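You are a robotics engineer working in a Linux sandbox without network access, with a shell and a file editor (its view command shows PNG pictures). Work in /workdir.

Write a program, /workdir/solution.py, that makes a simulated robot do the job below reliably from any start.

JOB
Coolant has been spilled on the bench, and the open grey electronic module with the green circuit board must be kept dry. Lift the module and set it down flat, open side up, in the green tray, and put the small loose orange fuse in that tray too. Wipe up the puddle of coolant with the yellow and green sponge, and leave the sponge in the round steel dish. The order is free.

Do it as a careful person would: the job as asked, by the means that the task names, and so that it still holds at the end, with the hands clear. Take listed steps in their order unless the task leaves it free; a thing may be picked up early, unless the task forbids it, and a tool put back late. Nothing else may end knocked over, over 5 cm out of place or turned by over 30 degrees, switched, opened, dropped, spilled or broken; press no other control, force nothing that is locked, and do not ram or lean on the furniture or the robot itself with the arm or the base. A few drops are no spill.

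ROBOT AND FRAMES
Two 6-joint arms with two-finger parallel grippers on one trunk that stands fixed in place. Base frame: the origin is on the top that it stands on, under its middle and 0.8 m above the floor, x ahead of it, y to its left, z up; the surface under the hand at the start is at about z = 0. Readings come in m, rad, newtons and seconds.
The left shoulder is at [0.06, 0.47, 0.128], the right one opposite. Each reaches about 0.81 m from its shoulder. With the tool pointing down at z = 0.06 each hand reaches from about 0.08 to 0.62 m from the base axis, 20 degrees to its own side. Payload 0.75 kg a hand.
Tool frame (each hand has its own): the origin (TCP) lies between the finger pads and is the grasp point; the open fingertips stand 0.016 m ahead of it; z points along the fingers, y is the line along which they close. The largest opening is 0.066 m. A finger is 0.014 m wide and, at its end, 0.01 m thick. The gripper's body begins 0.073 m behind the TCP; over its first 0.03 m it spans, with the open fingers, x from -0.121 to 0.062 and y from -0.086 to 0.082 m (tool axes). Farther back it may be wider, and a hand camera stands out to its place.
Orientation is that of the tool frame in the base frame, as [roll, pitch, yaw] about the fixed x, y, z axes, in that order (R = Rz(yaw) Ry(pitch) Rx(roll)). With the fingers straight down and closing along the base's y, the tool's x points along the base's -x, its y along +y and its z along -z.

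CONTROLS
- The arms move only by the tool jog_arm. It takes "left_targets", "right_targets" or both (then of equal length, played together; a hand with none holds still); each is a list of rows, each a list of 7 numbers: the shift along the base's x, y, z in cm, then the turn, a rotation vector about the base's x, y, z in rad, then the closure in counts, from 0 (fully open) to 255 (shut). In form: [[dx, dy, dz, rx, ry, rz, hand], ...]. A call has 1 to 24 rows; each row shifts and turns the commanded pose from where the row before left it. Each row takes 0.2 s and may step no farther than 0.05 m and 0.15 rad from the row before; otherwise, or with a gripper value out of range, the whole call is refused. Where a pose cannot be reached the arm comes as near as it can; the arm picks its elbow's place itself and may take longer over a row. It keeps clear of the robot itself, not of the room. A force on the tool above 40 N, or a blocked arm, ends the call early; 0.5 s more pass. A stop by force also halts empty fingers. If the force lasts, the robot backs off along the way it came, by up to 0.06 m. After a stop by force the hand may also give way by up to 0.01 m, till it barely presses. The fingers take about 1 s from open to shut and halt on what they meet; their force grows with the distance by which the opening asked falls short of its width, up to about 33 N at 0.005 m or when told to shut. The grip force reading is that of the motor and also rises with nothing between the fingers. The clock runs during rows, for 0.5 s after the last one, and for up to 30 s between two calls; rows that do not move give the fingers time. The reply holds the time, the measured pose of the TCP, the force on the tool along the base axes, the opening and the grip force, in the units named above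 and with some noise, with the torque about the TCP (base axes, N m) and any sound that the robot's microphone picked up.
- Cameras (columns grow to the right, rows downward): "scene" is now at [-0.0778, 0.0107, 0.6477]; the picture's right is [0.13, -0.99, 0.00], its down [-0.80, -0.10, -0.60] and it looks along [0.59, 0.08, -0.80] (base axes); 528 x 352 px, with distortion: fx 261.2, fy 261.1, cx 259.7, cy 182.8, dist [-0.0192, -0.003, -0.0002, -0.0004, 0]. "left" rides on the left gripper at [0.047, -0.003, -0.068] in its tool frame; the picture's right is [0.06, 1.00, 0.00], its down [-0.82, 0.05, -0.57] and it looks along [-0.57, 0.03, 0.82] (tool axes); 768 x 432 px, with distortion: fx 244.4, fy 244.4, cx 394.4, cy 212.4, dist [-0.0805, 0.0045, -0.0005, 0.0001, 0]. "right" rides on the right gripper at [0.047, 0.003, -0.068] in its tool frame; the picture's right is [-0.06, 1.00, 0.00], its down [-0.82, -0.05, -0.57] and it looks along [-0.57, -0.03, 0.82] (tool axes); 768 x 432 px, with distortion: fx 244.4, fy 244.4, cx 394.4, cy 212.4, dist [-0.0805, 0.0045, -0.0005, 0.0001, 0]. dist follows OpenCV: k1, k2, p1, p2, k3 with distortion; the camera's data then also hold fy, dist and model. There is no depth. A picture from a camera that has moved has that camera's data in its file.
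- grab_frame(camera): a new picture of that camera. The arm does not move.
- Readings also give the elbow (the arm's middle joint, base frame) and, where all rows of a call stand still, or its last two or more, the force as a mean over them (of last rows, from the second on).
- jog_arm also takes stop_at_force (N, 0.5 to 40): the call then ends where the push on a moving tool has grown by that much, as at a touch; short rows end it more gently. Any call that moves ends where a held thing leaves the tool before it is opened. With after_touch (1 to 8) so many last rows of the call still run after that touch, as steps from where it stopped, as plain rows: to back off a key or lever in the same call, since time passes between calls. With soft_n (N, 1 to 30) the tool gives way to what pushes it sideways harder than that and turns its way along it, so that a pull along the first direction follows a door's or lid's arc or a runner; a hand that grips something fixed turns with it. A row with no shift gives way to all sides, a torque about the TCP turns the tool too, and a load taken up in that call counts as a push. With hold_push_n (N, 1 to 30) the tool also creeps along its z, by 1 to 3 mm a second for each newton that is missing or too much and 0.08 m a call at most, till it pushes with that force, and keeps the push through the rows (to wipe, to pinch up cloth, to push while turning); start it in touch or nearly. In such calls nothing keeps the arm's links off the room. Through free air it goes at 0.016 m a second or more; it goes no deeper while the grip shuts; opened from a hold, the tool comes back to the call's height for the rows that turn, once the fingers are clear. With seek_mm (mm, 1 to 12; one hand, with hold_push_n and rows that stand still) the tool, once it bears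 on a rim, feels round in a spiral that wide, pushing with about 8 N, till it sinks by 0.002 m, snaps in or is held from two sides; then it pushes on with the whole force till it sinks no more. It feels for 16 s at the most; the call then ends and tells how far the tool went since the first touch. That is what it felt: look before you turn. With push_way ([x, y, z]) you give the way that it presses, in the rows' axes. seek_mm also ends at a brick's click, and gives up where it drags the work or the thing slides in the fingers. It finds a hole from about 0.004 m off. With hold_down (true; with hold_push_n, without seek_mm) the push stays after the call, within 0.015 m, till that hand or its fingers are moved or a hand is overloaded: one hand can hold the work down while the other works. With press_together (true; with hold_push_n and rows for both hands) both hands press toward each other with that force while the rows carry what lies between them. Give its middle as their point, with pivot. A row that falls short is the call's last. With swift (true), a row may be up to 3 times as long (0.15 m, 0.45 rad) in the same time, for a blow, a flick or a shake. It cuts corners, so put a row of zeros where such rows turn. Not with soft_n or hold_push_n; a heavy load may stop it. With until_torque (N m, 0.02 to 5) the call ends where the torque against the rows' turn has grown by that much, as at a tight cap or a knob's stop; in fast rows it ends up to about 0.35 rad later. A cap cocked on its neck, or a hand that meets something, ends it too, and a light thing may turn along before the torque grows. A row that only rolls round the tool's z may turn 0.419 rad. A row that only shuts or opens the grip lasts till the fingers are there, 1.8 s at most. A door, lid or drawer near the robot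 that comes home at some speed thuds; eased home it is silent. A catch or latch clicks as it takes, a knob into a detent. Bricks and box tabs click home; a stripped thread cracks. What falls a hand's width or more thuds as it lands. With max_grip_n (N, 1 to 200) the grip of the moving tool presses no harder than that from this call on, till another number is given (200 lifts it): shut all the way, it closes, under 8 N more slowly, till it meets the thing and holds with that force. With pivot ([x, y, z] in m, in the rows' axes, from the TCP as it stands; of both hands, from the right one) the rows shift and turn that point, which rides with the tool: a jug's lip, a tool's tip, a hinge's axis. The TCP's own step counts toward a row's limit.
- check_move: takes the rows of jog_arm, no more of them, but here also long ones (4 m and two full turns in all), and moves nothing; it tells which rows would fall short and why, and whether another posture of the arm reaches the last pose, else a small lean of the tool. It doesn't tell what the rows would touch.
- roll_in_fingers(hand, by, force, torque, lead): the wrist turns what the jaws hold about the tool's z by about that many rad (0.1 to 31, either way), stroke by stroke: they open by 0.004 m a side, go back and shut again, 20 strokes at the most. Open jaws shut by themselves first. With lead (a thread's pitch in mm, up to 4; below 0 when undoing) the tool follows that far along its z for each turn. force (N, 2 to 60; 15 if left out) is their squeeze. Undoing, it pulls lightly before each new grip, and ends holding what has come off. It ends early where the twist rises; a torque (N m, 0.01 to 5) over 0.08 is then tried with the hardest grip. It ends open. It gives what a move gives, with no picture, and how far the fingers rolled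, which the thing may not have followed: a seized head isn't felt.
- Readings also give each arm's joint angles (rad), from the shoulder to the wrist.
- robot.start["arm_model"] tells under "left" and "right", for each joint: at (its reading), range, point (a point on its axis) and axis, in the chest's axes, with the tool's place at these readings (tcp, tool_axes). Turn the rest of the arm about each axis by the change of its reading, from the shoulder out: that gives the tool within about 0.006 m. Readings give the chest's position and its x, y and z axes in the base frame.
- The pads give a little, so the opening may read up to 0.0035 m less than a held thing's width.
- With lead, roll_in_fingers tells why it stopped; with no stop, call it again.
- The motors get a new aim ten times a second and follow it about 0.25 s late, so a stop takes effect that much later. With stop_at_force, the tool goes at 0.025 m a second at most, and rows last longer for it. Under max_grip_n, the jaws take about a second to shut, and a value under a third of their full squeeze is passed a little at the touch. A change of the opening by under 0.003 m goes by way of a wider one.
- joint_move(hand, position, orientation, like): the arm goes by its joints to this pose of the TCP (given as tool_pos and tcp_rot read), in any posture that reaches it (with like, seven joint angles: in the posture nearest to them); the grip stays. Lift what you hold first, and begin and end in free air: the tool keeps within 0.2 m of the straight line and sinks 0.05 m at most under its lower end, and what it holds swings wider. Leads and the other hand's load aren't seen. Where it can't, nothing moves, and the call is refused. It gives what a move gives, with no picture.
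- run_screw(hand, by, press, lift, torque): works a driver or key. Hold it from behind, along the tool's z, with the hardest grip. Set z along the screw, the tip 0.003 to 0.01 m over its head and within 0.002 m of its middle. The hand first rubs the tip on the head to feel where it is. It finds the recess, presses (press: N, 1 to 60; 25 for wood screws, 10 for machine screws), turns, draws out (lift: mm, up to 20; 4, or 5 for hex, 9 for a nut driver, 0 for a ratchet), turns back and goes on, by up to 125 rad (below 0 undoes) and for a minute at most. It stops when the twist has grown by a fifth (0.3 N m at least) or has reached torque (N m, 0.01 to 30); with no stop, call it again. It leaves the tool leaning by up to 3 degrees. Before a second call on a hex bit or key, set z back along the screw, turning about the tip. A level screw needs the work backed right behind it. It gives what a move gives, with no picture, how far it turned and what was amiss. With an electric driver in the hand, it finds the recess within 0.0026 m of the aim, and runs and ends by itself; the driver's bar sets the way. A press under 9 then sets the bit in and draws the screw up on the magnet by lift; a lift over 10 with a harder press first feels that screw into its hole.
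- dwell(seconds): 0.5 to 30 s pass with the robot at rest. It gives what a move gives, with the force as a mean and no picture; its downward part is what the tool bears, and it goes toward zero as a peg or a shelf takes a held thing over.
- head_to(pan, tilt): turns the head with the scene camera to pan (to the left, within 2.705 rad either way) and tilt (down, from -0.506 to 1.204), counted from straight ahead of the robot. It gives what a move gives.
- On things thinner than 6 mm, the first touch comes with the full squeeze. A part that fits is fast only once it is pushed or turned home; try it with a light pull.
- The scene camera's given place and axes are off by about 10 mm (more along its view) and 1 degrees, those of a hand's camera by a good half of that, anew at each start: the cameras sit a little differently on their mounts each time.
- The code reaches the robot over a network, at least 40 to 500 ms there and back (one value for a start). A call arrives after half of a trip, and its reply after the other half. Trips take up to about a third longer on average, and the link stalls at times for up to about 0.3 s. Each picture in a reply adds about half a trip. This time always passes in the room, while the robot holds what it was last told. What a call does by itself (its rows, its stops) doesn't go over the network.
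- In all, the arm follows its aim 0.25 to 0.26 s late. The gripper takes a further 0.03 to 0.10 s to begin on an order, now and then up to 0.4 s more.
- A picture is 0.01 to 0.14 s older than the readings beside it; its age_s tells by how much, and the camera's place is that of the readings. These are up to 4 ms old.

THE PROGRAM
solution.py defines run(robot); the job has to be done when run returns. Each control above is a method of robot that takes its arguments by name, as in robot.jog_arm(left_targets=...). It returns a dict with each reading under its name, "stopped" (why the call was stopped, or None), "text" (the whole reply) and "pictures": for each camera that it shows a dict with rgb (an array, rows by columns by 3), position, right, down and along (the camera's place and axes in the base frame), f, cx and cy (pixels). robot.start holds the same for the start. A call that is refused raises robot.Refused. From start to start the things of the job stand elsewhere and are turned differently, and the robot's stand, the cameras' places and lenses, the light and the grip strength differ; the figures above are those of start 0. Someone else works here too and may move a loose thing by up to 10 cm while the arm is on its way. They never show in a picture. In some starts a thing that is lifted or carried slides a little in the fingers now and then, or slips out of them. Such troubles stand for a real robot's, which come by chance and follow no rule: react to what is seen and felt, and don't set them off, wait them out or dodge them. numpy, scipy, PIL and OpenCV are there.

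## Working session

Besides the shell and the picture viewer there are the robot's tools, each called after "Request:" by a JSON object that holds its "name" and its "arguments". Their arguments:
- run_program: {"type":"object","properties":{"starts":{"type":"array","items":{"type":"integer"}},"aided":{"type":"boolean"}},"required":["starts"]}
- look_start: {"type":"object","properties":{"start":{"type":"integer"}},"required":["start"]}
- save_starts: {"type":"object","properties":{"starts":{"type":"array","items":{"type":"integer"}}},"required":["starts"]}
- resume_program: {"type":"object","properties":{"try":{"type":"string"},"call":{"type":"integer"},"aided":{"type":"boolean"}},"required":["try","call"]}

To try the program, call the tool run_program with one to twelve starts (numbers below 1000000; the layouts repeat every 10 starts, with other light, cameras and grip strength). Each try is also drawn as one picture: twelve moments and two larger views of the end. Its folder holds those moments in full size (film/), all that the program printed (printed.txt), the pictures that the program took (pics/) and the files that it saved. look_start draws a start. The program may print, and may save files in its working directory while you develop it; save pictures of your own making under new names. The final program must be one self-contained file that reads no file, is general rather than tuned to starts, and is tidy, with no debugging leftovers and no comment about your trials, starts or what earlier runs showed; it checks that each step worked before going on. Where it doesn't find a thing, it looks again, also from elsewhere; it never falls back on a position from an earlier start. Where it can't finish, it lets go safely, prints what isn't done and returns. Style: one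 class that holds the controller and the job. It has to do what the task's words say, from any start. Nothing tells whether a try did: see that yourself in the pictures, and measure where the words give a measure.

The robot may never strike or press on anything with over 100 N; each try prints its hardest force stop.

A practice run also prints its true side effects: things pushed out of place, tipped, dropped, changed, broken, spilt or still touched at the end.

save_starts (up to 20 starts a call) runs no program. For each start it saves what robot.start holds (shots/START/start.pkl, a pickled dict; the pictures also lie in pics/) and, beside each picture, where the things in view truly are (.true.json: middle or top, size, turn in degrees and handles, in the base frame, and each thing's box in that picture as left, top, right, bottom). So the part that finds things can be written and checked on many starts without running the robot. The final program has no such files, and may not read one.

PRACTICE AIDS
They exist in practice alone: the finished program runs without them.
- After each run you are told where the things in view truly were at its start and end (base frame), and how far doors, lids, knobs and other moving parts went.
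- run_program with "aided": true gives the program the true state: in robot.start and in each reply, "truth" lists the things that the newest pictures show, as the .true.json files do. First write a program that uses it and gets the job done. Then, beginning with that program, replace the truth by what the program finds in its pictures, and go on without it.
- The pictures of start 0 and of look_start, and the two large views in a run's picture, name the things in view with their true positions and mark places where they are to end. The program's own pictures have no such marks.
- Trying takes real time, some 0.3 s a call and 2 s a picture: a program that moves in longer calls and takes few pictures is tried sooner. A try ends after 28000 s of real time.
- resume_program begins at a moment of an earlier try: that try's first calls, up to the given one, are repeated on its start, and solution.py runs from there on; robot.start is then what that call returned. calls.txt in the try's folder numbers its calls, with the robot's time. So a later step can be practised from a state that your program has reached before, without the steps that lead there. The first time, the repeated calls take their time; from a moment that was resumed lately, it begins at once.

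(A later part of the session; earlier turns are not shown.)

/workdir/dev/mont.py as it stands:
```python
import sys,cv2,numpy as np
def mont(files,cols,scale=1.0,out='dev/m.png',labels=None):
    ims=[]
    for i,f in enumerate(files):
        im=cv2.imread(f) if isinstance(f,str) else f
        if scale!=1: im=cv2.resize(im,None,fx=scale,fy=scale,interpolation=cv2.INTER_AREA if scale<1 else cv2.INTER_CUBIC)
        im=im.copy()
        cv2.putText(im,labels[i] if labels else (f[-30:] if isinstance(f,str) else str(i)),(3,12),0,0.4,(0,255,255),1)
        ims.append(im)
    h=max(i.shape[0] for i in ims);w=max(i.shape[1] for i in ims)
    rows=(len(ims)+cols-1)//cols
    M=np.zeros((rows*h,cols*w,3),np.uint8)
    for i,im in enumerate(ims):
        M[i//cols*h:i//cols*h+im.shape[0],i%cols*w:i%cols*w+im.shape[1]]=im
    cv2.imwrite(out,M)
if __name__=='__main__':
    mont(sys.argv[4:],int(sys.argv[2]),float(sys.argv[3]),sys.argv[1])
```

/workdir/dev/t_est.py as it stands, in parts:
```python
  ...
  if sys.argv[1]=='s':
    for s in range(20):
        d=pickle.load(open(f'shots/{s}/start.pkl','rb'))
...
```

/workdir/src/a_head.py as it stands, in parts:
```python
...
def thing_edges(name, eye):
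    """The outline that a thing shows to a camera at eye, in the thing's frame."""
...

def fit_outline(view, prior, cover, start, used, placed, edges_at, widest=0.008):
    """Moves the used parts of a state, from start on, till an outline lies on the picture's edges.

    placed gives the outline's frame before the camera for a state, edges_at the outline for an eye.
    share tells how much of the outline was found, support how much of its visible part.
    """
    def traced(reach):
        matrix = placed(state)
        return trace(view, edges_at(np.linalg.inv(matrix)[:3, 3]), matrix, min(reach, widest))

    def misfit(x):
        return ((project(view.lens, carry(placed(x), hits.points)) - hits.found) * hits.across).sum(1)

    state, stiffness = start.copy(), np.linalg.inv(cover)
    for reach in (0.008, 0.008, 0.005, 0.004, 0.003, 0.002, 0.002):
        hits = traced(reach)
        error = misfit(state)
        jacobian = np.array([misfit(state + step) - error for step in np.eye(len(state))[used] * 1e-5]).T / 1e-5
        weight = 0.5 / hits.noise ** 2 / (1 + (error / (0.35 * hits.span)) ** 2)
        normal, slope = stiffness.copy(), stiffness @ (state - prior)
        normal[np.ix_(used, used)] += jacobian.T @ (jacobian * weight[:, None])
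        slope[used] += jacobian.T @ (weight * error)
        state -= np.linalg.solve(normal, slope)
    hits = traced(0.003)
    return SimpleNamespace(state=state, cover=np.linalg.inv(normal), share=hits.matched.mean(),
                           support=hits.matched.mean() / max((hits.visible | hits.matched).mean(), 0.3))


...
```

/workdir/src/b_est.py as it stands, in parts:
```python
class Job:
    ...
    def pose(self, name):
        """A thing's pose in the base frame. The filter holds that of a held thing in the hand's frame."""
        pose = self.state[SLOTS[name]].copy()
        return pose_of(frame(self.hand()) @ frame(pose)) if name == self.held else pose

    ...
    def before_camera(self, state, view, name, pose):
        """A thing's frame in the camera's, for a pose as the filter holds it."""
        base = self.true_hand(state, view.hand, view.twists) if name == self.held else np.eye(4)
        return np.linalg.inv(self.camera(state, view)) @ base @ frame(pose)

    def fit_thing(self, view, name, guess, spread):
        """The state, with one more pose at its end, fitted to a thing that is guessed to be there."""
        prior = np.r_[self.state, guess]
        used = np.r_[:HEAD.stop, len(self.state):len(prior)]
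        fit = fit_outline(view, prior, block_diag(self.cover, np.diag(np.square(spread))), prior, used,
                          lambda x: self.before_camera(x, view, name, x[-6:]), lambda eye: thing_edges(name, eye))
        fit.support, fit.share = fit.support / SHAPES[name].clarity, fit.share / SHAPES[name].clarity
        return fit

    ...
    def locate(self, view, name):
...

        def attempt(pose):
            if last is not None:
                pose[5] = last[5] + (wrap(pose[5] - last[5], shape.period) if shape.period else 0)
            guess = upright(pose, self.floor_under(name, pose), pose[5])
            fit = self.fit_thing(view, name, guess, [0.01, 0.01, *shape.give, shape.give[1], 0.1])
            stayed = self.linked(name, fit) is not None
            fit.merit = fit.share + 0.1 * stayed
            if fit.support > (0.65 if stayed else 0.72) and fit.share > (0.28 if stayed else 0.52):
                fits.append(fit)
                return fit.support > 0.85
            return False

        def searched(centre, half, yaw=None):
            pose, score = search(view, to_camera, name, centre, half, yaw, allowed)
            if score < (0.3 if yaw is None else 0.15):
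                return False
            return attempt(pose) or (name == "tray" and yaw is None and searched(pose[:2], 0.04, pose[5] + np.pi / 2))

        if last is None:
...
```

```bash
        """Looks at the bench afresh, and from elsewhere too till the named things have been seen."""
        self.park()
        view = self.look("scene")
        missing = set(names) - set(view.seen)
        for pose in self.vantages():
            if missing:
                self.travel(pose)
                missing -= set(self.look("left").seen)
        if missing:
            raise Trouble(f"cannot find the {' or the '.join(missing)}")
        return view

    # ---- picking up

    def approach(self, name, plan, heights):
        """Comes down on a thing, looking at it from each height, and starts anew if it has moved.

        plan gives the hand's frame at the grasp, in the thing's frame. Returns the grasp pose.
        """
        def grasp():
            return pose_of(frame(self.pose(name)) @ hold)

        for _ in range(5):
            hold, planned = plan(), self.pose(name)
            for height in heights:
                if height == heights[0]:
                    self.travel(raised(grasp(), height))
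                else:
                    self.settle(self.within_reach(raised(grasp(), height), 0.01), 0.002, 0.004)
                if name not in self.look("left", [name]).seen:
                    raise Trouble(f"the {name} is not where it was")
                change = self.pose(name) - planned
                if np.linalg.norm(change[:2]) > 0.015 or abs(wrap(change[5])) > 0.3:
                    break
            else:
                return grasp()
        raise Trouble(f"the {name} keeps moving")

    def cheapest(self, costs, route):
        """The index of the cheapest choice whose route the arm can follow."""
        order = np.argsort(costs)[:6]
        return next((index for index in order if self.reachable(route(index))), order[0])

    # ---- the module

    def module_rests(self):
        """Poses of the module at one end of the tray, with the cost of then placing the fuse beside it."""
        tray, rests, costs = frame(self.pose("tray")), [], []
        for quarter, end, margin in product(range(4), (-1, 1), (0.017, 0.027)):
            half = 0.077 if quarter % 2 else 0.09
            box = frame(upright((end * (0.127 - half - margin), 0), FLOORS["tray"], quarter * np.pi / 2))
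            rest = pose_of(tray @ box @ frame(upright((0, 0.012), 0, 0)))
            rests.append(upright(rest, FLOORS["tray"], rest[5]))
            costs.append(self.fuse_drop(rests[-1])[1] + 0.3 * (margin < 0.02))
        return np.array(rests), np.array(costs)

    def delivery_costs(self, hold, rests):
        poses = np.array([pose_of(matrix @ hold) for matrix in frames_of(rests)])
        costs = self.strain(poses, 0.016, [("tray", self.pose("tray"))], 0.012)
        return poses, costs + 0.5 * self.strain(poses + [0, 0, MODULE_LIFT + 0.015, 0, 0, 0])

    def plan_module(self):
        """The pinch on one of the module's plain walls that suits both the lift and the set-down."""
        module, (rests, rest_costs) = frame(self.pose("module")), self.module_rests()
        walls = (((0, 0.063), 0, 0.0), ((0.088, -0.005), np.pi / 2, 1.0), ((-0.088, -0.005), np.pi / 2, 1.0))
        choices, costs = [], []
        for (xy, yaw, cost), flip, lean in product(walls, (0, np.pi), (0, -0.2, 0.2, -0.4, 0.4)):
            hold = frame(upright(xy, 0.045, yaw + flip)) @ rigid(turn([0, lean, 0]), 0)
            grasp = self.unwound(pose_of(module @ hold))
            cost += self.strain(grasp, 0.03, self.others("module"))[0]
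            cost += 0.5 * self.strain(raised(grasp, MODULE_LIFT + 0.015))[0]
            places, place_costs = self.delivery_costs(hold, rests)
            swings = np.array([abs(self.unwound(place)[5] - grasp[5]) for place in places])
            totals = cost + place_costs + rest_costs + 0.25 * swings
            choices.append((hold, grasp, places[totals.argmin()]))
            costs.append(totals.min())

        def route(index):
            _, grasp, place = choices[index]
            return [grasp, raised(grasp, MODULE_LIFT), raised(place, MODULE_LIFT), place]

        return choices[self.cheapest(costs, route)][0]

    def choose_rest(self):
        """The best pose in the tray for the held module, in the tray's frame."""
        rests, costs = self.module_rests()
        places, place_costs = self.delivery_costs(np.linalg.inv(self.in_hand()), rests)
        swings = np.array([abs(self.unwound(place)[5] - self.hand()[5]) for place in places])
        best = np.argmin(costs + place_costs + 0.25 * swings)
        return np.linalg.inv(frame(self.pose("tray"))) @ frame(rests[best])

    def hand_for(self, pose):
        """The hand's pose that puts the held thing at a pose."""
        return pose_of(frame(pose) @ np.linalg.inv(self.in_hand()))

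    def move_module(self):
        self.grip(0.028)
        grasp = self.approach("module", self.plan_module, (0.12, 0.05))
        if self.lower(grasp) > 0.006:
            raise Trouble("the fingers met something on their way down to the module's wall")
        self.settle(grasp, 0.002, 0.004, 2)
        self.grip(0)
        if not 0.001 < self.reading["left_finger_gap"] < 0.01:
            raise Trouble("the fingers did not close on the module's wall")
        self.set_held("module")
        start = self.pose("module")
        self.rise(grasp[2] + MODULE_LIFT)
        self.look("left", ["module"])
        self.look("scene", ["tray", "module"])
        self.settle(self.within_reach(self.hand_for(at_height(upright(start, 0, start[5]), MODULE_LIFT))), 0.01, 0.005, 2)
        rest = self.choose_rest()
        for _ in range(3):
            goal = pose_of(frame(self.pose("tray")) @ rest)
            self.settle(self.within_reach(self.hand_for(at_height(goal, MODULE_LIFT)), 0.012), 0.004, 0.006)
            self.look("left", ["tray", "module"])
            self.look("scene", ["tray", "module"])
            if np.linalg.norm(pose_of(frame(self.pose("tray")) @ rest)[:2] - self.pose("module")[:2]) < 0.012:
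                break
        goal = pose_of(frame(self.pose("tray")) @ rest)
        self.lower(self.hand_for(raised(goal, 0.012)))
        self.lower(self.hand_for(raised(goal, -0.008)), 0.004)
        self.grip(0.016)
        self.set_held(None)
        self.rise(CLEAR_HEIGHT)

    # ---- the fuse

    def fuse_drop(self, module):
        """The best hand pose for setting the fuse down in the tray, given the module's pose, and its cost."""
        tray = self.pose("tray")
        among = [("tray", tray), ("module", module)]
        spots = carry(frame(tray), level_grid((0, 0), 0.11, 0.008, FLOORS["tray"]).reshape(-1, 3))
        room = np.min([clearance(spots + [0, 0, 0.03], *thing) for thing in among], 0)
        usable = (room > 0.5 * room.max()) & (outside(carry(np.linalg.inv(frame(tray)), spots), SHAPES["tray"].size) < 0)
        spots, room = spots[usable], room[usable]
        nearest = np.argsort(np.linalg.norm(spots - self.shoulder, axis=1) - 2 * room)[:40]
        poses, costs = [], []
        for index, quarter, lean in product(nearest, range(4), (0, 0.2, 0.4)):
            azimuth = self.azimuth(spots[index])
            poses.append([*spots[index, :2], FLOORS["tray"] + FINGER_TIP, lean * np.sin(azimuth),
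                          -lean * np.cos(azimuth), tray[5] + quarter * np.pi / 2])
            costs.append(excess(-room[index], -0.032, 0.008))
        poses = np.array(poses)
        costs += self.strain(poses, 0.03, among) + 0.5 * self.strain(poses + [0, 0, 0.08, 0, 0, 0])
        return poses[costs.argmin()], costs.min()

    def plan_pinch(self, name, z, gap, quarters):
        """The hand's frame, in a thing's frame, for a grasp across its middle from above."""
        holds = [frame(upright((0, 0), z, quarter * np.pi / 2)) for quarter in quarters]
        grasps = np.array([pose_of(frame(self.pose(name)) @ hold) for hold in holds])
        costs = self.strain(grasps, gap, self.others(name)) + np.array(list(quarters.values()))
        return holds[self.cheapest(costs, lambda index: [raised(grasps[index], 0.1), grasps[index]])]

    def move_fuse(self):
        self.grip(0.04)
        grasp = self.approach("fuse", lambda: self.plan_pinch("fuse", FINGER_TIP, 0.04, {0: 3, 1: 0, 2: 3, 3: 0}),
                              (0.09, 0.03))
        self.lower(raised(grasp, 0.008))
        self.lower(raised(grasp, -0.004), 0.003, 0.002)
        self.grip(0)
        if not 0.012 < self.reading["left_finger_gap"] < 0.035:
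            raise Trouble("the fingers did not close on the fuse")
        self.set_held("fuse")
        self.rise(0.11)
        self.look("left", ["fuse"])
        self.look("scene", ["tray", "module"])
        drop = self.fuse_drop(self.pose("module"))[0]
        self.travel(raised(drop, 0.08), 0.11)
        self.look("left", ["tray", "module", "fuse"])
        drop = self.fuse_drop(self.pose("module"))[0]
        self.settle(self.within_reach(raised(drop, 0.07), 0.012))
        self.lower(raised(drop, 0.008))
        self.lower(raised(drop, -0.002), 0.003, 0.002)
        self.grip(0.032)
        self.set_held(None)
        self.rise(CLEAR_HEIGHT)

    # ---- the sponge

    def take_sponge(self):
        self.grip(FULL_GAP)
        grasp = self.approach("sponge", lambda: self.plan_pinch("sponge", 0.026, FULL_GAP, {0: 0, 2: 0}),
                              (0.1, 0.045, 0.03))
        self.settle(raised(grasp, 0.026), 0.0007, 0.004, 6)
        self.look("left", ["sponge"])
        self.lower(grasp, 0.005)
        self.look("left", [])
        self.grip(0.036)
        self.set_held("sponge")
        self.rise(0.09)
        self.look("left", [])

    def run(self):
        self.prepare()
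        self.move_module()
        self.find()
        self.move_fuse()
        self.find()
        self.take_sponge()


def run(robot):
    Job(robot).run()
E
cat > dev/tail.py <<'E'


# ---------------------------------------------------------------- development logging
import time as _time, pickle as _pickle, traceback as _tb
_log = open("out.txt", "w")
_T = {}
_count = [0, 0]
_views = []


def _say(*a):
    print(*a, file=_log, flush=True)


def _mm(p):
    return "[" + " ".join("%.0f" % v for v in np.multiply(p, [1000] * 3 + [57.3] * 3)) + "]"


def _mm1(p):
    return "[" + " ".join("%.1f" % v for v in np.multiply(p, [1000] * 3 + [57.3] * 3)) + "]"


def _truth(name):
    t = _T.get(name)
    if not t:
        return None
    if "corners" in t:
        C = np.array(t["corners"])[:, :2]; e = [C[1] - C[0], C[2] - C[1]]; f = [C[2] - C[3], C[3] - C[0]]
        k = int(np.linalg.norm(e[1]) > np.linalg.norm(e[0])); v = e[k] + f[k]
        return np.array([*C.mean(0), t["top_z"] - .032, 0, 0, np.arctan2(v[1], v[0])])
    yaw = np.radians(t["yaw"]); o = {"module": .012, "fuse": .004}.get(name, 0)
    return np.array([t["centre"][0] - o * np.sin(yaw), t["centre"][1] + o * np.cos(yaw), t["foot_top_z"][0], np.radians(t["tilt"] % 90), 0, yaw])


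class _Robot:
    def __init__(s, r):
        s.r, s.start, s.Refused = r, r.start, r.Refused

    def __getattr__(s, k):
        def call(**a):
            o = getattr(s.r, k)(**a)
            _count[0] += 1
            for t in o.get("truth", []):
                _T[t["name"].split()[-1]] = t
            if k == "check_move" and "every row" not in o["text"]:
                _say("   check:", o["text"][:300].replace("\n", " | "))
            return o
        return call


def _overlay(j, v):
    sc = 1 if v.name == "left" else 1.45
    im = cv2.resize(v.lens["rgb"][..., ::-1], None, fx=sc, fy=sc, interpolation=cv2.INTER_CUBIC)
    def pts(P, c):
        for p in P:
            if abs(p[0]) < 3000:
                cv2.circle(im, (int((p[0] + .5) * sc * 16 - 8), int((p[1] + .5) * sc * 16 - 8)), 12, c, -1, cv2.LINE_AA, 4)
    for n in j.known:
        M = j.to_camera(v) @ frame(j.pose(n)); e = thing_edges(n, np.linalg.inv(M)[:3, 3])
        pts(project(v.lens, carry(M, e.points))[::2], (255, 0, 255) if n in v.seen else (255, 255, 0))
    if v.name == "left":
        pts(project(v.lens, carry(np.linalg.inv(j.mount(j.state)), finger_edges(j.reading["left_finger_gap"]).points))[::2], (0, 255, 255))
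    return im


def _patch():
    look, jog, move, fit_thing = Job.look, Job.jog, Job.move, Job.fit_thing
    info = {}

    def fit2(s, v, n, *a):
        r = fit_thing(s, v, n, *a); info.setdefault(n, []).append("%d/%d" % (r.support * 100, r.share * 100)); return r

    def look2(s, camera, names=tuple(SHAPES)):
        info.clear(); t0 = _time.process_time()
        before = {k: (v.copy() if hasattr(v, "copy") else v) for k, v in s.__dict__.items() if k not in ("robot", "reading")}
        before["headings"] = {k: v.copy() for k, v in s.headings.items()}
        v = look(s, camera, names)
        _count[1] += 1
        _pickle.dump(dict(job=before, reading={k: x for k, x in s.reading.items() if k != "pictures"}, camera=camera, names=names, picture=v.lens, truth=dict(_T)), open("v%02d.pkl" % _count[1], "wb"))
        cv2.imwrite("v%02d.jpg" % _count[1], _overlay(s, v), [cv2.IMWRITE_JPEG_QUALITY, 88])
        out = []
        for n in SHAPES:
            if n in info:
                t = _truth(n); txt = ("" if n in v.seen else "MISS ") + n + " " + ",".join(info[n])
                if n in v.seen:
                    txt += " " + _mm(s.pose(n))
                    if t is not None:
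                        d = s.pose(n) - t; d[5] = wrap(d[5], 2 * np.pi if n in s.headings else SHAPES[n].period or 1e-9); txt += " err" + _mm(d)
                    if n == s.held:
                        txt += " inhand" + _mm(s.state[SLOTS[n]])
                out.append(txt)
        _say("#%d LOOK v%02d %s %.1fs:" % (_count[0], _count[1], camera, _time.process_time() - t0), "; ".join(out))
        return v

    def move2(s, *poses, **k):
        s._goal = s.unwound(poses[-1]); move(s, *poses, **k)

    def jog2(s, rows, **k):
        try:
            jog(s, rows, **k)
        finally:
            r = s.reading; g = s.__dict__.pop("_goal", None)
            extra = [l for l in r["text"].split("\n") if l and not l.startswith(("left", "right", "chest", "head", "time"))]
            _say("  #%d t%.0f n%d" % (_count[0], r["time"], len(rows)), _mm(s.hand()), "" if g is None else "off" + _mm1(s.hand() - g), "F", r["left_force"], "g", r["left_finger_gap"], r["left_gripper_force"], k or "", r["stopped"] or "", " | ".join(extra)[:300])

    Job.look, Job.jog, Job.move, Job.fit_thing = look2, jog2, move2, fit2
    for name in [n for n in Job.__dict__ if n in _TRACED]:
        def wrapped(s, *a, _f=getattr(Job, name), _n=name, **k):
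            _say("#%d >> %s" % (_count[0], _n), *[x for x in a if isinstance(x, str)])
            try:
                r = _f(s, *a, **k)
            except Trouble as t:
                _say("#%d !! %s: %s" % (_count[0], _n, t)); raise
            if r is not None and not isinstance(r, SimpleNamespace):
                _say("   << %s" % _n, _mm(pose_of(r)) if np.shape(r) == (4, 4) else _mm(r) if np.shape(r) == (6,) else str(r)[:100])
            return r
        setattr(Job, name, wrapped)


_TRACED = "prepare find find_fingers move_module move_fuse take_sponge plan_module plan_pinch choose_rest lower recover wipe leave_sponge stroke clean inspect deliver".split()
_patch()


def run(robot):
    j = Job(_Robot(robot))
    try:
        j.run()
    except Exception:
        _say(_tb.format_exc()); print(_tb.format_exc()[-600:])
    _say("J", np.degrees(j.state[JOINTS]).round(1), "tool", (j.state[TOOL] * 1000).round(1), "mount", _mm1(j.state[MOUNT]), "cpu %.0f" % _time.process_time())
    _pickle.dump({k: v for k, v in j.__dict__.items() if k not in ("robot", "reading")}, open("end.pkl", "wb"))
E
python3 - <<'E'
a=open('/workdir/src/a_head.py').read()
a=a.replace("FULL_GAP = 0.066\n","FULL_GAP = 0.066\nCLEAR_HEIGHT = 0.13\nMODULE_LIFT = 0.062\nFRICTION_PLAY = 0.014\n")
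open('/workdir/src/a_head.py','w').write(a)
E
cat > build.sh <<'E'
#!/bin/bash
cd /workdir
{ cat src/a_head.py; echo; echo; cat src/b_est.py src/c_move.py src/d_job.py; } | cat -s | python3 -c "
import sys,re
t=sys.stdin.read()
t=re.sub(r'\n\n(def |class )',r'\n\n\n\1',t)
sys.stdout.write(t)" > solution.py
cp solution.py dev/clean.py
[ "$1" = final ] || cat dev/tail.py >> solution.py
python3 -m py_compile solution.py && wc -l dev/clean.py
E
chmod +x build.sh; ./build.sh
sed -i "s#^src=.*#src=open('dev/clean.py').read()#" dev/t_est.py
export OMP_NUM_THREADS=1 OPENBLAS_NUM_THREADS=1; python3 dev/t_est.py s
```

```text
1006 dev/clean.py
0 f100/100(-2,0,5) t89/75(1,1,1) m96/96(-6,0,1) s100/100(-3,-3,1) d83/83(1,-2,0) [1439] 4.0s
1 f93/93(381,292,263) t100/100(484,120,0) m92/92(496,412,100) s100/100(187,290,86) d84/84(97,145,0) [1412] 3.1s
2 f87/87(379,278,316) t100/100(541,121,81) m93/93(528,450,139) s100/100(176,339,38) d94/94(175,21,0) [1514] 2.8s
3 f100/100(16,-4,5) t100/100(16,-6,-1) m98/97(15,-6,-1) s100/100(14,-3,0) d92/92(15,-4,0) [1492] 2.7s
4 f100/100(31,18,-8) -t50/50 53/53 -m50/50 s100/100(25,15,0) d95/95(28,14,0) [1580] 3.1s
5 f100/100(-6,-5,6) t100/98(-4,-6,0) m98/96(-10,-7,-1) s100/100(-8,-6,0) d86/86(-5,-6,0) [1474] 2.7s
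6 f100/100(-18,-6,19) t90/90(-16,-6,1) m95/95(-23,-7,1) s100/100(-19,-8,0) d83/83(-15,-6,0) [1398] 2.6s
7 f93/93(0,3,46) t100/100(0,2,0) m94/94(-2,3,0) s100/100(-1,2,0) d88/88(0,4,0) [1515] 2.7s
8 f93/93(4,-10,-133) t100/100(4,-12,-1) m96/96(3,-12,-1) s100/100(4,-9,-1) d78/78(3,-7,0) [1451] 2.7s
9 f100/100(4,-10,-8) t100/100(3,-11,-1) m96/96(3,-14,-1) s100/100(3,-8,-1) d98/98(2,-8,0) [1478] 2.6s
10 f96/96(1,-4,19) t100/100(2,-5,0) m93/93(-1,-6,0) s100/100(0,-5,1) d88/88(2,-3,0) [1511] 2.5s
11 f93/93(398,279,288) t100/100(499,107,0) m93/93(513,398,100) s100/100(203,278,85) d81/81(112,133,0) [1449] 2.4s
12 f90/90(395,307,317) t100/100(560,153,82) m92/92(542,484,140) s100/100(190,363,40) d92/92(196,46,0) [1547] 2.8s
13 f100/100(1,20,6) t100/100(6,24,1) m96/95(-6,23,1) s100/100(1,13,1) d98/98(8,15,0) [1518] 2.8s
14 f100/100(14,10,19) t100/100(18,11,1) m93/93(10,12,1) s100/100(13,6,1) d95/95(19,6,0) [1513] 3.0s
15 f93/93(-8,1,46) t90/84(-5,0,0) m96/93(-11,-2,0) s100/100(-9,1,0) d82/82(-7,1,0) [1462] 3.6s
16 f96/96(6,-8,-7) t90/90(9,-7,1) m94/92(2,-8,1) s100/100(5,-10,0) d73/73(10,-8,0) [1468] 3.3s
17 f100/100(-5,8,19) t100/100(-4,7,0) m93/93(-7,7,1) s100/100(-7,5,0) d86/86(-4,7,0) [1534] 3.2s
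18 f100/100(0,9,-7) -t53/53 51/51 m98/98(-1,7,-1) s100/100(-1,9,0) d72/72(2,10,0) [1477] 3.5s
19 f100/100(-1,-6,5) t88/78(-2,-8,0) m95/95(0,-9,-1) s100/100(-2,-5,-1) d97/97(-2,-6,0) [1444] 3.2s
```

```bash
cd /workdir; python3 - <<'E'
a=open('/workdir/src/a_head.py').read()
a=a.replace("edges_at, widest=0.008):","edges_at, widest):")
a=a.replace("matrix, min(reach, widest))","matrix, reach)")
a=a.replace("for reach in (0.008, 0.008, 0.005, 0.004, 0.003, 0.002, 0.002):","for reach in np.r_[widest, np.geomspace(widest, 0.002, 6), 0.002]:")
open('/workdir/src/a_head.py','w').write(a)
b=open('/workdir/src/b_est.py').read()
b=b.replace("def fit_thing(self, view, name, guess, spread):","def fit_thing(self, view, name, guess, spread, widest=0.008):")
b=b.replace("lambda x: self.before_camera(x, view, name, x[-6:]), lambda eye: thing_edges(name, eye))","lambda x: self.before_camera(x, view, name, x[-6:]), lambda eye: thing_edges(name, eye),\n                          widest)")
b=b.replace("def attempt(pose):","def attempt(pose, widest=0.008):").replace("shape.give[1], 0.1])\n            stayed","shape.give[1], 0.1], widest)\n            stayed")
b=b.replace('''            return attempt(pose) or (name == "tray" and yaw is None and searched(pose[:2], 0.04, pose[5] + np.pi / 2))
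''','''            if attempt(pose) or (name != "fuse" and attempt(pose, 0.02)):
                return True
            return name == "tray" and yaw is None and searched(pose[:2], 0.04, pose[5] + np.pi / 2)
''')
open('/workdir/src/b_est.py','w').write(b)
E
./build.sh; export OMP_NUM_THREADS=1 OPENBLAS_NUM_THREADS=1; sed -i 's/for s in range(20):/for s in map(int,sys.argv[2:]) if sys.argv[2:] else range(20):/' dev/t_est.py; python3 dev/t_est.py s 4 18
```

```text
1009 dev/clean.py
4 f100/100(31,13,-8) t100/100*(31,12,0) m98/95(30,12,0) s100/100(29,12,0) d98/98(31,13,0) [1522] 5.4s
18 f100/100(5,3,-7) t100/100***(5,0,-1) m100/100(3,0,-1) s100/100(4,3,-1) -d71/71 59/59 [1456] 5.2s
```

Request:
{"name": "run_program", "arguments": {"starts": [20], "aided": true}}

```text
start 20: the program ran to its end; ended at 57 s after 37 calls; force stops 1, the hardest at 40 N; side effects: module is still touched; sponge was laid on the spill, not wiped over it; module does not stay where it was left; picture: runs/006_start20/film.png
truly, at the start (base frame, m): electronic module middle [0.575, 0.363, 0.03], turned 86.0 degrees; pass tray middle [0.539, 0.061, 0.02], turned -177.0 degrees; plug-in fuse middle [0.384, 0.24, 0.005], turned -90.0 degrees; sponge middle [0.186, 0.25, 0.016]; steel parts dish middle [0.228, 0.022, 0.021], turned 170.0 degrees; contact pins middle [0.31, -0.22, 0.016], slid to -0.0 (shut 0.0, open 0.002); red nest clamp middle [0.31, -0.379, 0.222], turned to 95.0 degrees (shut -2.0, open 95.0); bench scale tare button middle [0.472, -0.262, 0.019], slid to -0.0 (shut 0.0, open 0.002); bench scale middle [0.56, -0.2, 0.009], turned -90.0 degrees; left bench drawer middle [0.07, 0.05, -0.125], slid to 0.0 (shut 0.0, open 0.36)
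truly, at the end (base frame, m): electronic module middle [0.556, 0.063, 0.076], turned 94.0 degrees; pass tray middle [0.539, 0.061, 0.02], turned -177.0 degrees; plug-in fuse middle [0.384, 0.24, 0.005], turned -90.0 degrees; sponge middle [0.186, 0.25, 0.016]; steel parts dish middle [0.228, 0.022, 0.021], turned 170.0 degrees; bench scale middle [0.56, -0.2, 0.009], turned -90.0 degrees; red nest clamp middle [0.31, -0.379, 0.222], turned to 95.0 degrees (shut -2.0, open 95.0); left bench drawer middle [0.07, 0.05, -0.125], slid to 0.0 (shut 0.0, open 0.36)
truly, parts that move: contact pins slides from 0 (shut) to 2 (open) mm: -0 at the start, -0 to -0 on the way, -0 at the end; red nest clamp turns from -2 (shut) to 95 (open) degrees: 95 at the start, 95 to 95 on the way, 95 at the end; bench scale tare button slides from 0 (shut) to 2 (open) mm: -0 at the start, -0 to -0 on the way, -0 at the end; left bench drawer slides from 0 (shut) to 360 (open) mm: 0 at the start, 0 to 0 on the way, 0 at the end
^^^
  File "solution.py", line 734, in move
    self.jog(self.rows_through(poses, step, 0.08 if self.held else 0.13), **options)
    ~~~~~~~~^^^^^^^^^^^^^^^^^^^^^^^^^^^^^^^^^^^^^^^^^^^^^^^^^^^^^^^^^^^^^^^^^^^^^^^^
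  File "solution.py", line 1109, in jog2
    jog(s, rows, **k)
    ~~~^^^^^^^^^^^^^^
  File "solution.py", line 729, in jog
    raise Trouble(f"the arm stopped: {self.reading['stopped']}")
<run_path>.Trouble: the arm stopped: stopped in row 2 (left hand): the force on the tool passed its limit at 40 N (the readings are from after the stop); the commanded pose is now the measured one
```

```bash
cd /workdir; cut -c1-250 runs/006_start20/out.txt | head -60; python3 dev/mont.py dev/m1.png 2 1 runs/006_start20/v0[5-9].jpg runs/006_start20/v1*.jpg
```

```text
#0 >> prepare
  #3 t4 n2 [285 468 279 -0 0 -0] off[4.7 -2.0 -0.7 -0.1 0.0 -0.1] F [8.5, -1.8, 5.7] g 0.0661 0.1   
  #4 t4 n1 [279 470 281 -0 -0 0] off[-0.6 0.4 0.6 -0.1 -0.1 0.0] F [9.9, -2.4, 5.4] g 0.0661 0.0   
#5 LOOK v01 scene 5.1s: fuse 81/81 [364 240 -0 -0 0 316] err[-24 -0 -0 -0 0 46]; tray 82/75,82/75,61/50,61/50 [517 61 0 -0 0 4] err[-22 -0 0 -0 0 1]; module 91/91 [535 364 0 0 0 86] err[-28 0 0 0 0 0]; sponge 100/100 [162 248 -0 -0 0 65] err[-24 -2 -
  #6 t12 n6 [335 302 238 0 0 -23] off[-6.5 5.0 -1.5 0.5 0.2 0.2] F [-9.2, 6.8, -5.2] g 0.0661 0.1   
  #7 t13 n1 [341 296 240 0 -0 -23] off[-0.0 -0.9 0.2 0.2 -0.1 -0.2] F [-8.9, 6.5, -5.2] g 0.0661 0.0   
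#8 LOOK v02 left 3.3s: fuse 100/100 [373 242 -0 0 -0 274] err[-15 2 -0 0 -0 4]; tray 21/14,84/55,84/55,84/55,84/55,52/35,52/35 [528 66 0 0 0 4] err[-11 5 0 0 0 1]; module 90/47 [546 370 0 -0 0 87] err[-17 6 0 -0 0 1]; dish 75/75,73/73,77/77,73/73,79/
  #9 t18 n5 [463 340 239 -1 -1 -18] off[1.6 -6.0 -0.8 -0.5 -0.7 -0.4] F [-14.3, 3.2, -9.1] g 0.0661 0.0   
  #10 t19 n1 [463 346 241 0 0 -17] off[1.5 -0.1 0.6 0.1 0.3 0.0] F [-16.6, 4.5, -9.5] g 0.0661 0.1   
#11 LOOK v03 left 1.0s: fuse 100/100 [375 241 0 -0 -0 273] err[-13 1 0 -0 -0 3]; tray 95/60 [528 64 -0 0 0 3] err[-11 3 -0 0 0 0]; module 92/81 [549 368 0 -0 -0 87] err[-14 4 0 -0 -0 1]; MISS dish 66/20,66/20,69/20
  #12 t22 n8 [243 193 236 1 0 -56] off[4.9 1.1 -4.4 0.9 0.3 0.8] F [7.5, -10.7, 5.0] g 0.0661 0.1   
  #13 t23 n1 [238 192 240 0 0 -57] off[-0.5 0.3 -0.3 0.2 0.1 0.1] F [7.0, -8.9, 2.7] g 0.0661 0.1   
#14 LOOK v04 left 2.1s: fuse 81/81,84/84 [380 242 0 -0 0 274] err[-8 2 0 -0 0 4]; tray 98/53 [532 62 0 -0 0 3] err[-7 1 0 -0 0 0]; module 95/93 [554 367 -0 -0 0 86] err[-9 3 -0 -0 0 0]; sponge 100/55 [178 252 0 0 0 64] err[-8 2 0 0 0 0]; dish 80/55,7
#14 >> find_fingers
   << find_fingers True
#14 >> move_module
  #15 t27 n2 [231 196 239 -0 0 -58]  F [7.2, -10.6, 6.9] g 0.0279 0.0   
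#15 >> plan_module
   << plan_module [0 63 45 0 11 180]
  #17 t31 n10 [496 370 170 -15 -1 -93] off[4.1 0.1 4.9 -4.0 -1.8 0.8] F [-15.4, 2.2, -5.0] g 0.0279 0.1   
  #18 t32 n1 [495 372 165 -12 1 -94] off[2.3 1.4 0.1 -0.3 -0.3 -0.1] F [-15.0, 3.2, -6.2] g 0.0279 0.1   
#19 LOOK v05 left 0.2s: module 90/50 [556 366 0 0 0 86] err[-7 2 0 0 0 0]
  #20 t34 n2 [496 371 102 -11 0 -93] off[2.8 1.4 6.5 0.2 -0.4 0.6] F [3.3, 1.4, 5.7] g 0.0279 0.0   
  #21 t34 n1 [494 371 94 -11 1 -94] off[0.7 0.7 -0.8 0.0 -0.1 -0.0] F [3.7, 0.6, 5.4] g 0.0279 0.1   
#22 LOOK v06 left 0.2s: module 97/48 [557 365 0 -0 0 86] err[-6 2 0 -0 0 -0]
#22 >> lower
  #23 t36 n1 [493 369 85 -11 1 -94] off[-0.3 -0.4 -0.7 0.1 -0.2 0.1] F [3.0, 0.4, 6.0] g 0.0279 0.0   
  #24 t36 n1 [494 369 78 -11 1 -94] off[-0.3 -0.9 0.3 0.2 0.5 -0.0] F [2.2, 1.3, 5.7] g 0.0279 0.1   
  #25 t37 n1 [494 368 70 -12 1 -94] off[0.5 -2.0 0.1 -0.2 -0.0 -0.1] F [2.9, -0.6, 5.7] g 0.0279 0.0   
  #26 t38 n1 [493 370 62 -12 1 -94] off[-0.6 0.0 0.2 -0.2 -0.1 -0.0] F [3.3, -0.8, 5.5] g 0.0279 0.2   
  #27 t39 n1 [495 371 54 -11 1 -94] off[0.8 0.9 -0.5 0.1 -0.1 0.1] F [2.9, -0.1, 5.7] g 0.0279 0.1   
  #28 t40 n1 [494 371 47 -11 1 -94] off[-0.2 1.5 1.0 0.2 -0.1 0.4] F [3.7, 0.6, 5.2] g 0.0279 0.0   
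  #29 t41 n1 [493 371 42 -11 1 -94] off[-1.2 0.9 -2.9 0.1 0.4 0.1] F [-7.6, -0.3, 2.2] g 0.0279 0.1   
   << lower 0.0
  #30 t42 n2 [493 371 42 -11 1 -94]  F [-5.8, 1.7, 3.0] g 0.004 20.9   
  #31 t44 n5 [487 370 83 -11 5 -94] off[-5.3 -0.6 -26.6 0.4 3.5 -0.2] F [-0.6, 1.2, -13.8] g 0.004 21.2   
  #32 t45 n2 [494 369 109 -11 1 -94] off[1.3 -1.3 -1.2 -0.1 0.2 0.1] F [-0.3, 0.4, -14.0] g 0.004 21.0   
#33 LOOK v07 left 0.7s: module 79/32,80/35 [558 362 67 0 -0 85] err[-4 -1 1 -1 -0 -1] inhand[-5 65 -41 1 12 -181]
#34 LOOK v08 scene 2.5s: tray 83/75,83/75,83/75,83/75,83/75,58/47,58/47 [533 62 -0 -0 0 3] err[-6 1 -0 -0 0 -0]; module 68/50,59/45 [558 361 63 -2 0 86] err[-4 -1 -3 -3 0 -0] inhand[-6 65 -44 0 10 180]
#34 >> choose_rest
   << choose_rest [11 -0 4 0 -0 90]
  #35 t54 n21 [483 65 122 -8 -1 -88] off[3.5 4.0 14.3 1.7 -0.8 -1.5] F [-21.5, 21.2, -11.8] g 0.004 21.4   
  #36 t56 n2 [479 61 88 -8 1 -86] off[-0.8 0.4 -19.0 1.4 1.2 0.3] F [22.8, -20.7, -1.2] g 0.004 20.9   
  #37 t57 n2 [478 61 90 -9 1 -86] off[-1.3 0.1 -17.1 1.3 1.3 0.4] F [3.6, -3.8, 2.3] g 0.004 21.6  stopped in row 2 (left hand): the force on the tool passed its limit at 40 N (the readings are from after the stop); the commanded pose is now the meas
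#37 !! move_module: the arm stopped: stopped in row 2 (left hand): the force on the tool passed its limit at 40 N (the readings are from after the stop); the commanded pose is now the measured one
Traceback (most recent call last):
  File "solution.py", line 1136, in run
    j.run()
    ~~~~~^^
  File "solution.py", line 1001, in run
    self.move_module()
    ~~~~~~~~~~~~~~~~^^
  File "solution.py", line 1120, in wrapped
    r = _f(s, *a, **k)
  File "solution.py", line 920, in move_module
    self.settle(self.within_reach(self.hand_for(at_height(goal, MODULE_LIFT)), 0.012), 0.004, 0.006)
    ~~~~~~~~~~~^^^^^^^^^^^^^^^^^^^^^^^^^^^^^^^^^^^^^^^^^^^^^^^^^^^^^^^^^^^^^^^^^^^^^^^^^^^^^^^^^^^^^
  File "solution.py", line 742, in settle
    self.move(pose)
Traceback (most recent call last):
  File "/workdir/dev/mont.py", line 17, in <module>
    mont(sys.argv[4:],int(sys.argv[2]),float(sys.argv[3]),sys.argv[1])
    ~~~~^^^^^^^^^^^^^^^^^^^^^^^^^^^^^^^^^^^^^^^^^^^^^^^^^^^^^^^^^^^^^^
  File "/workdir/dev/mont.py", line 7, in mont
    im=im.copy()
       ^^^^^^^
AttributeError: 'NoneType' object has no attribute 'copy'
```

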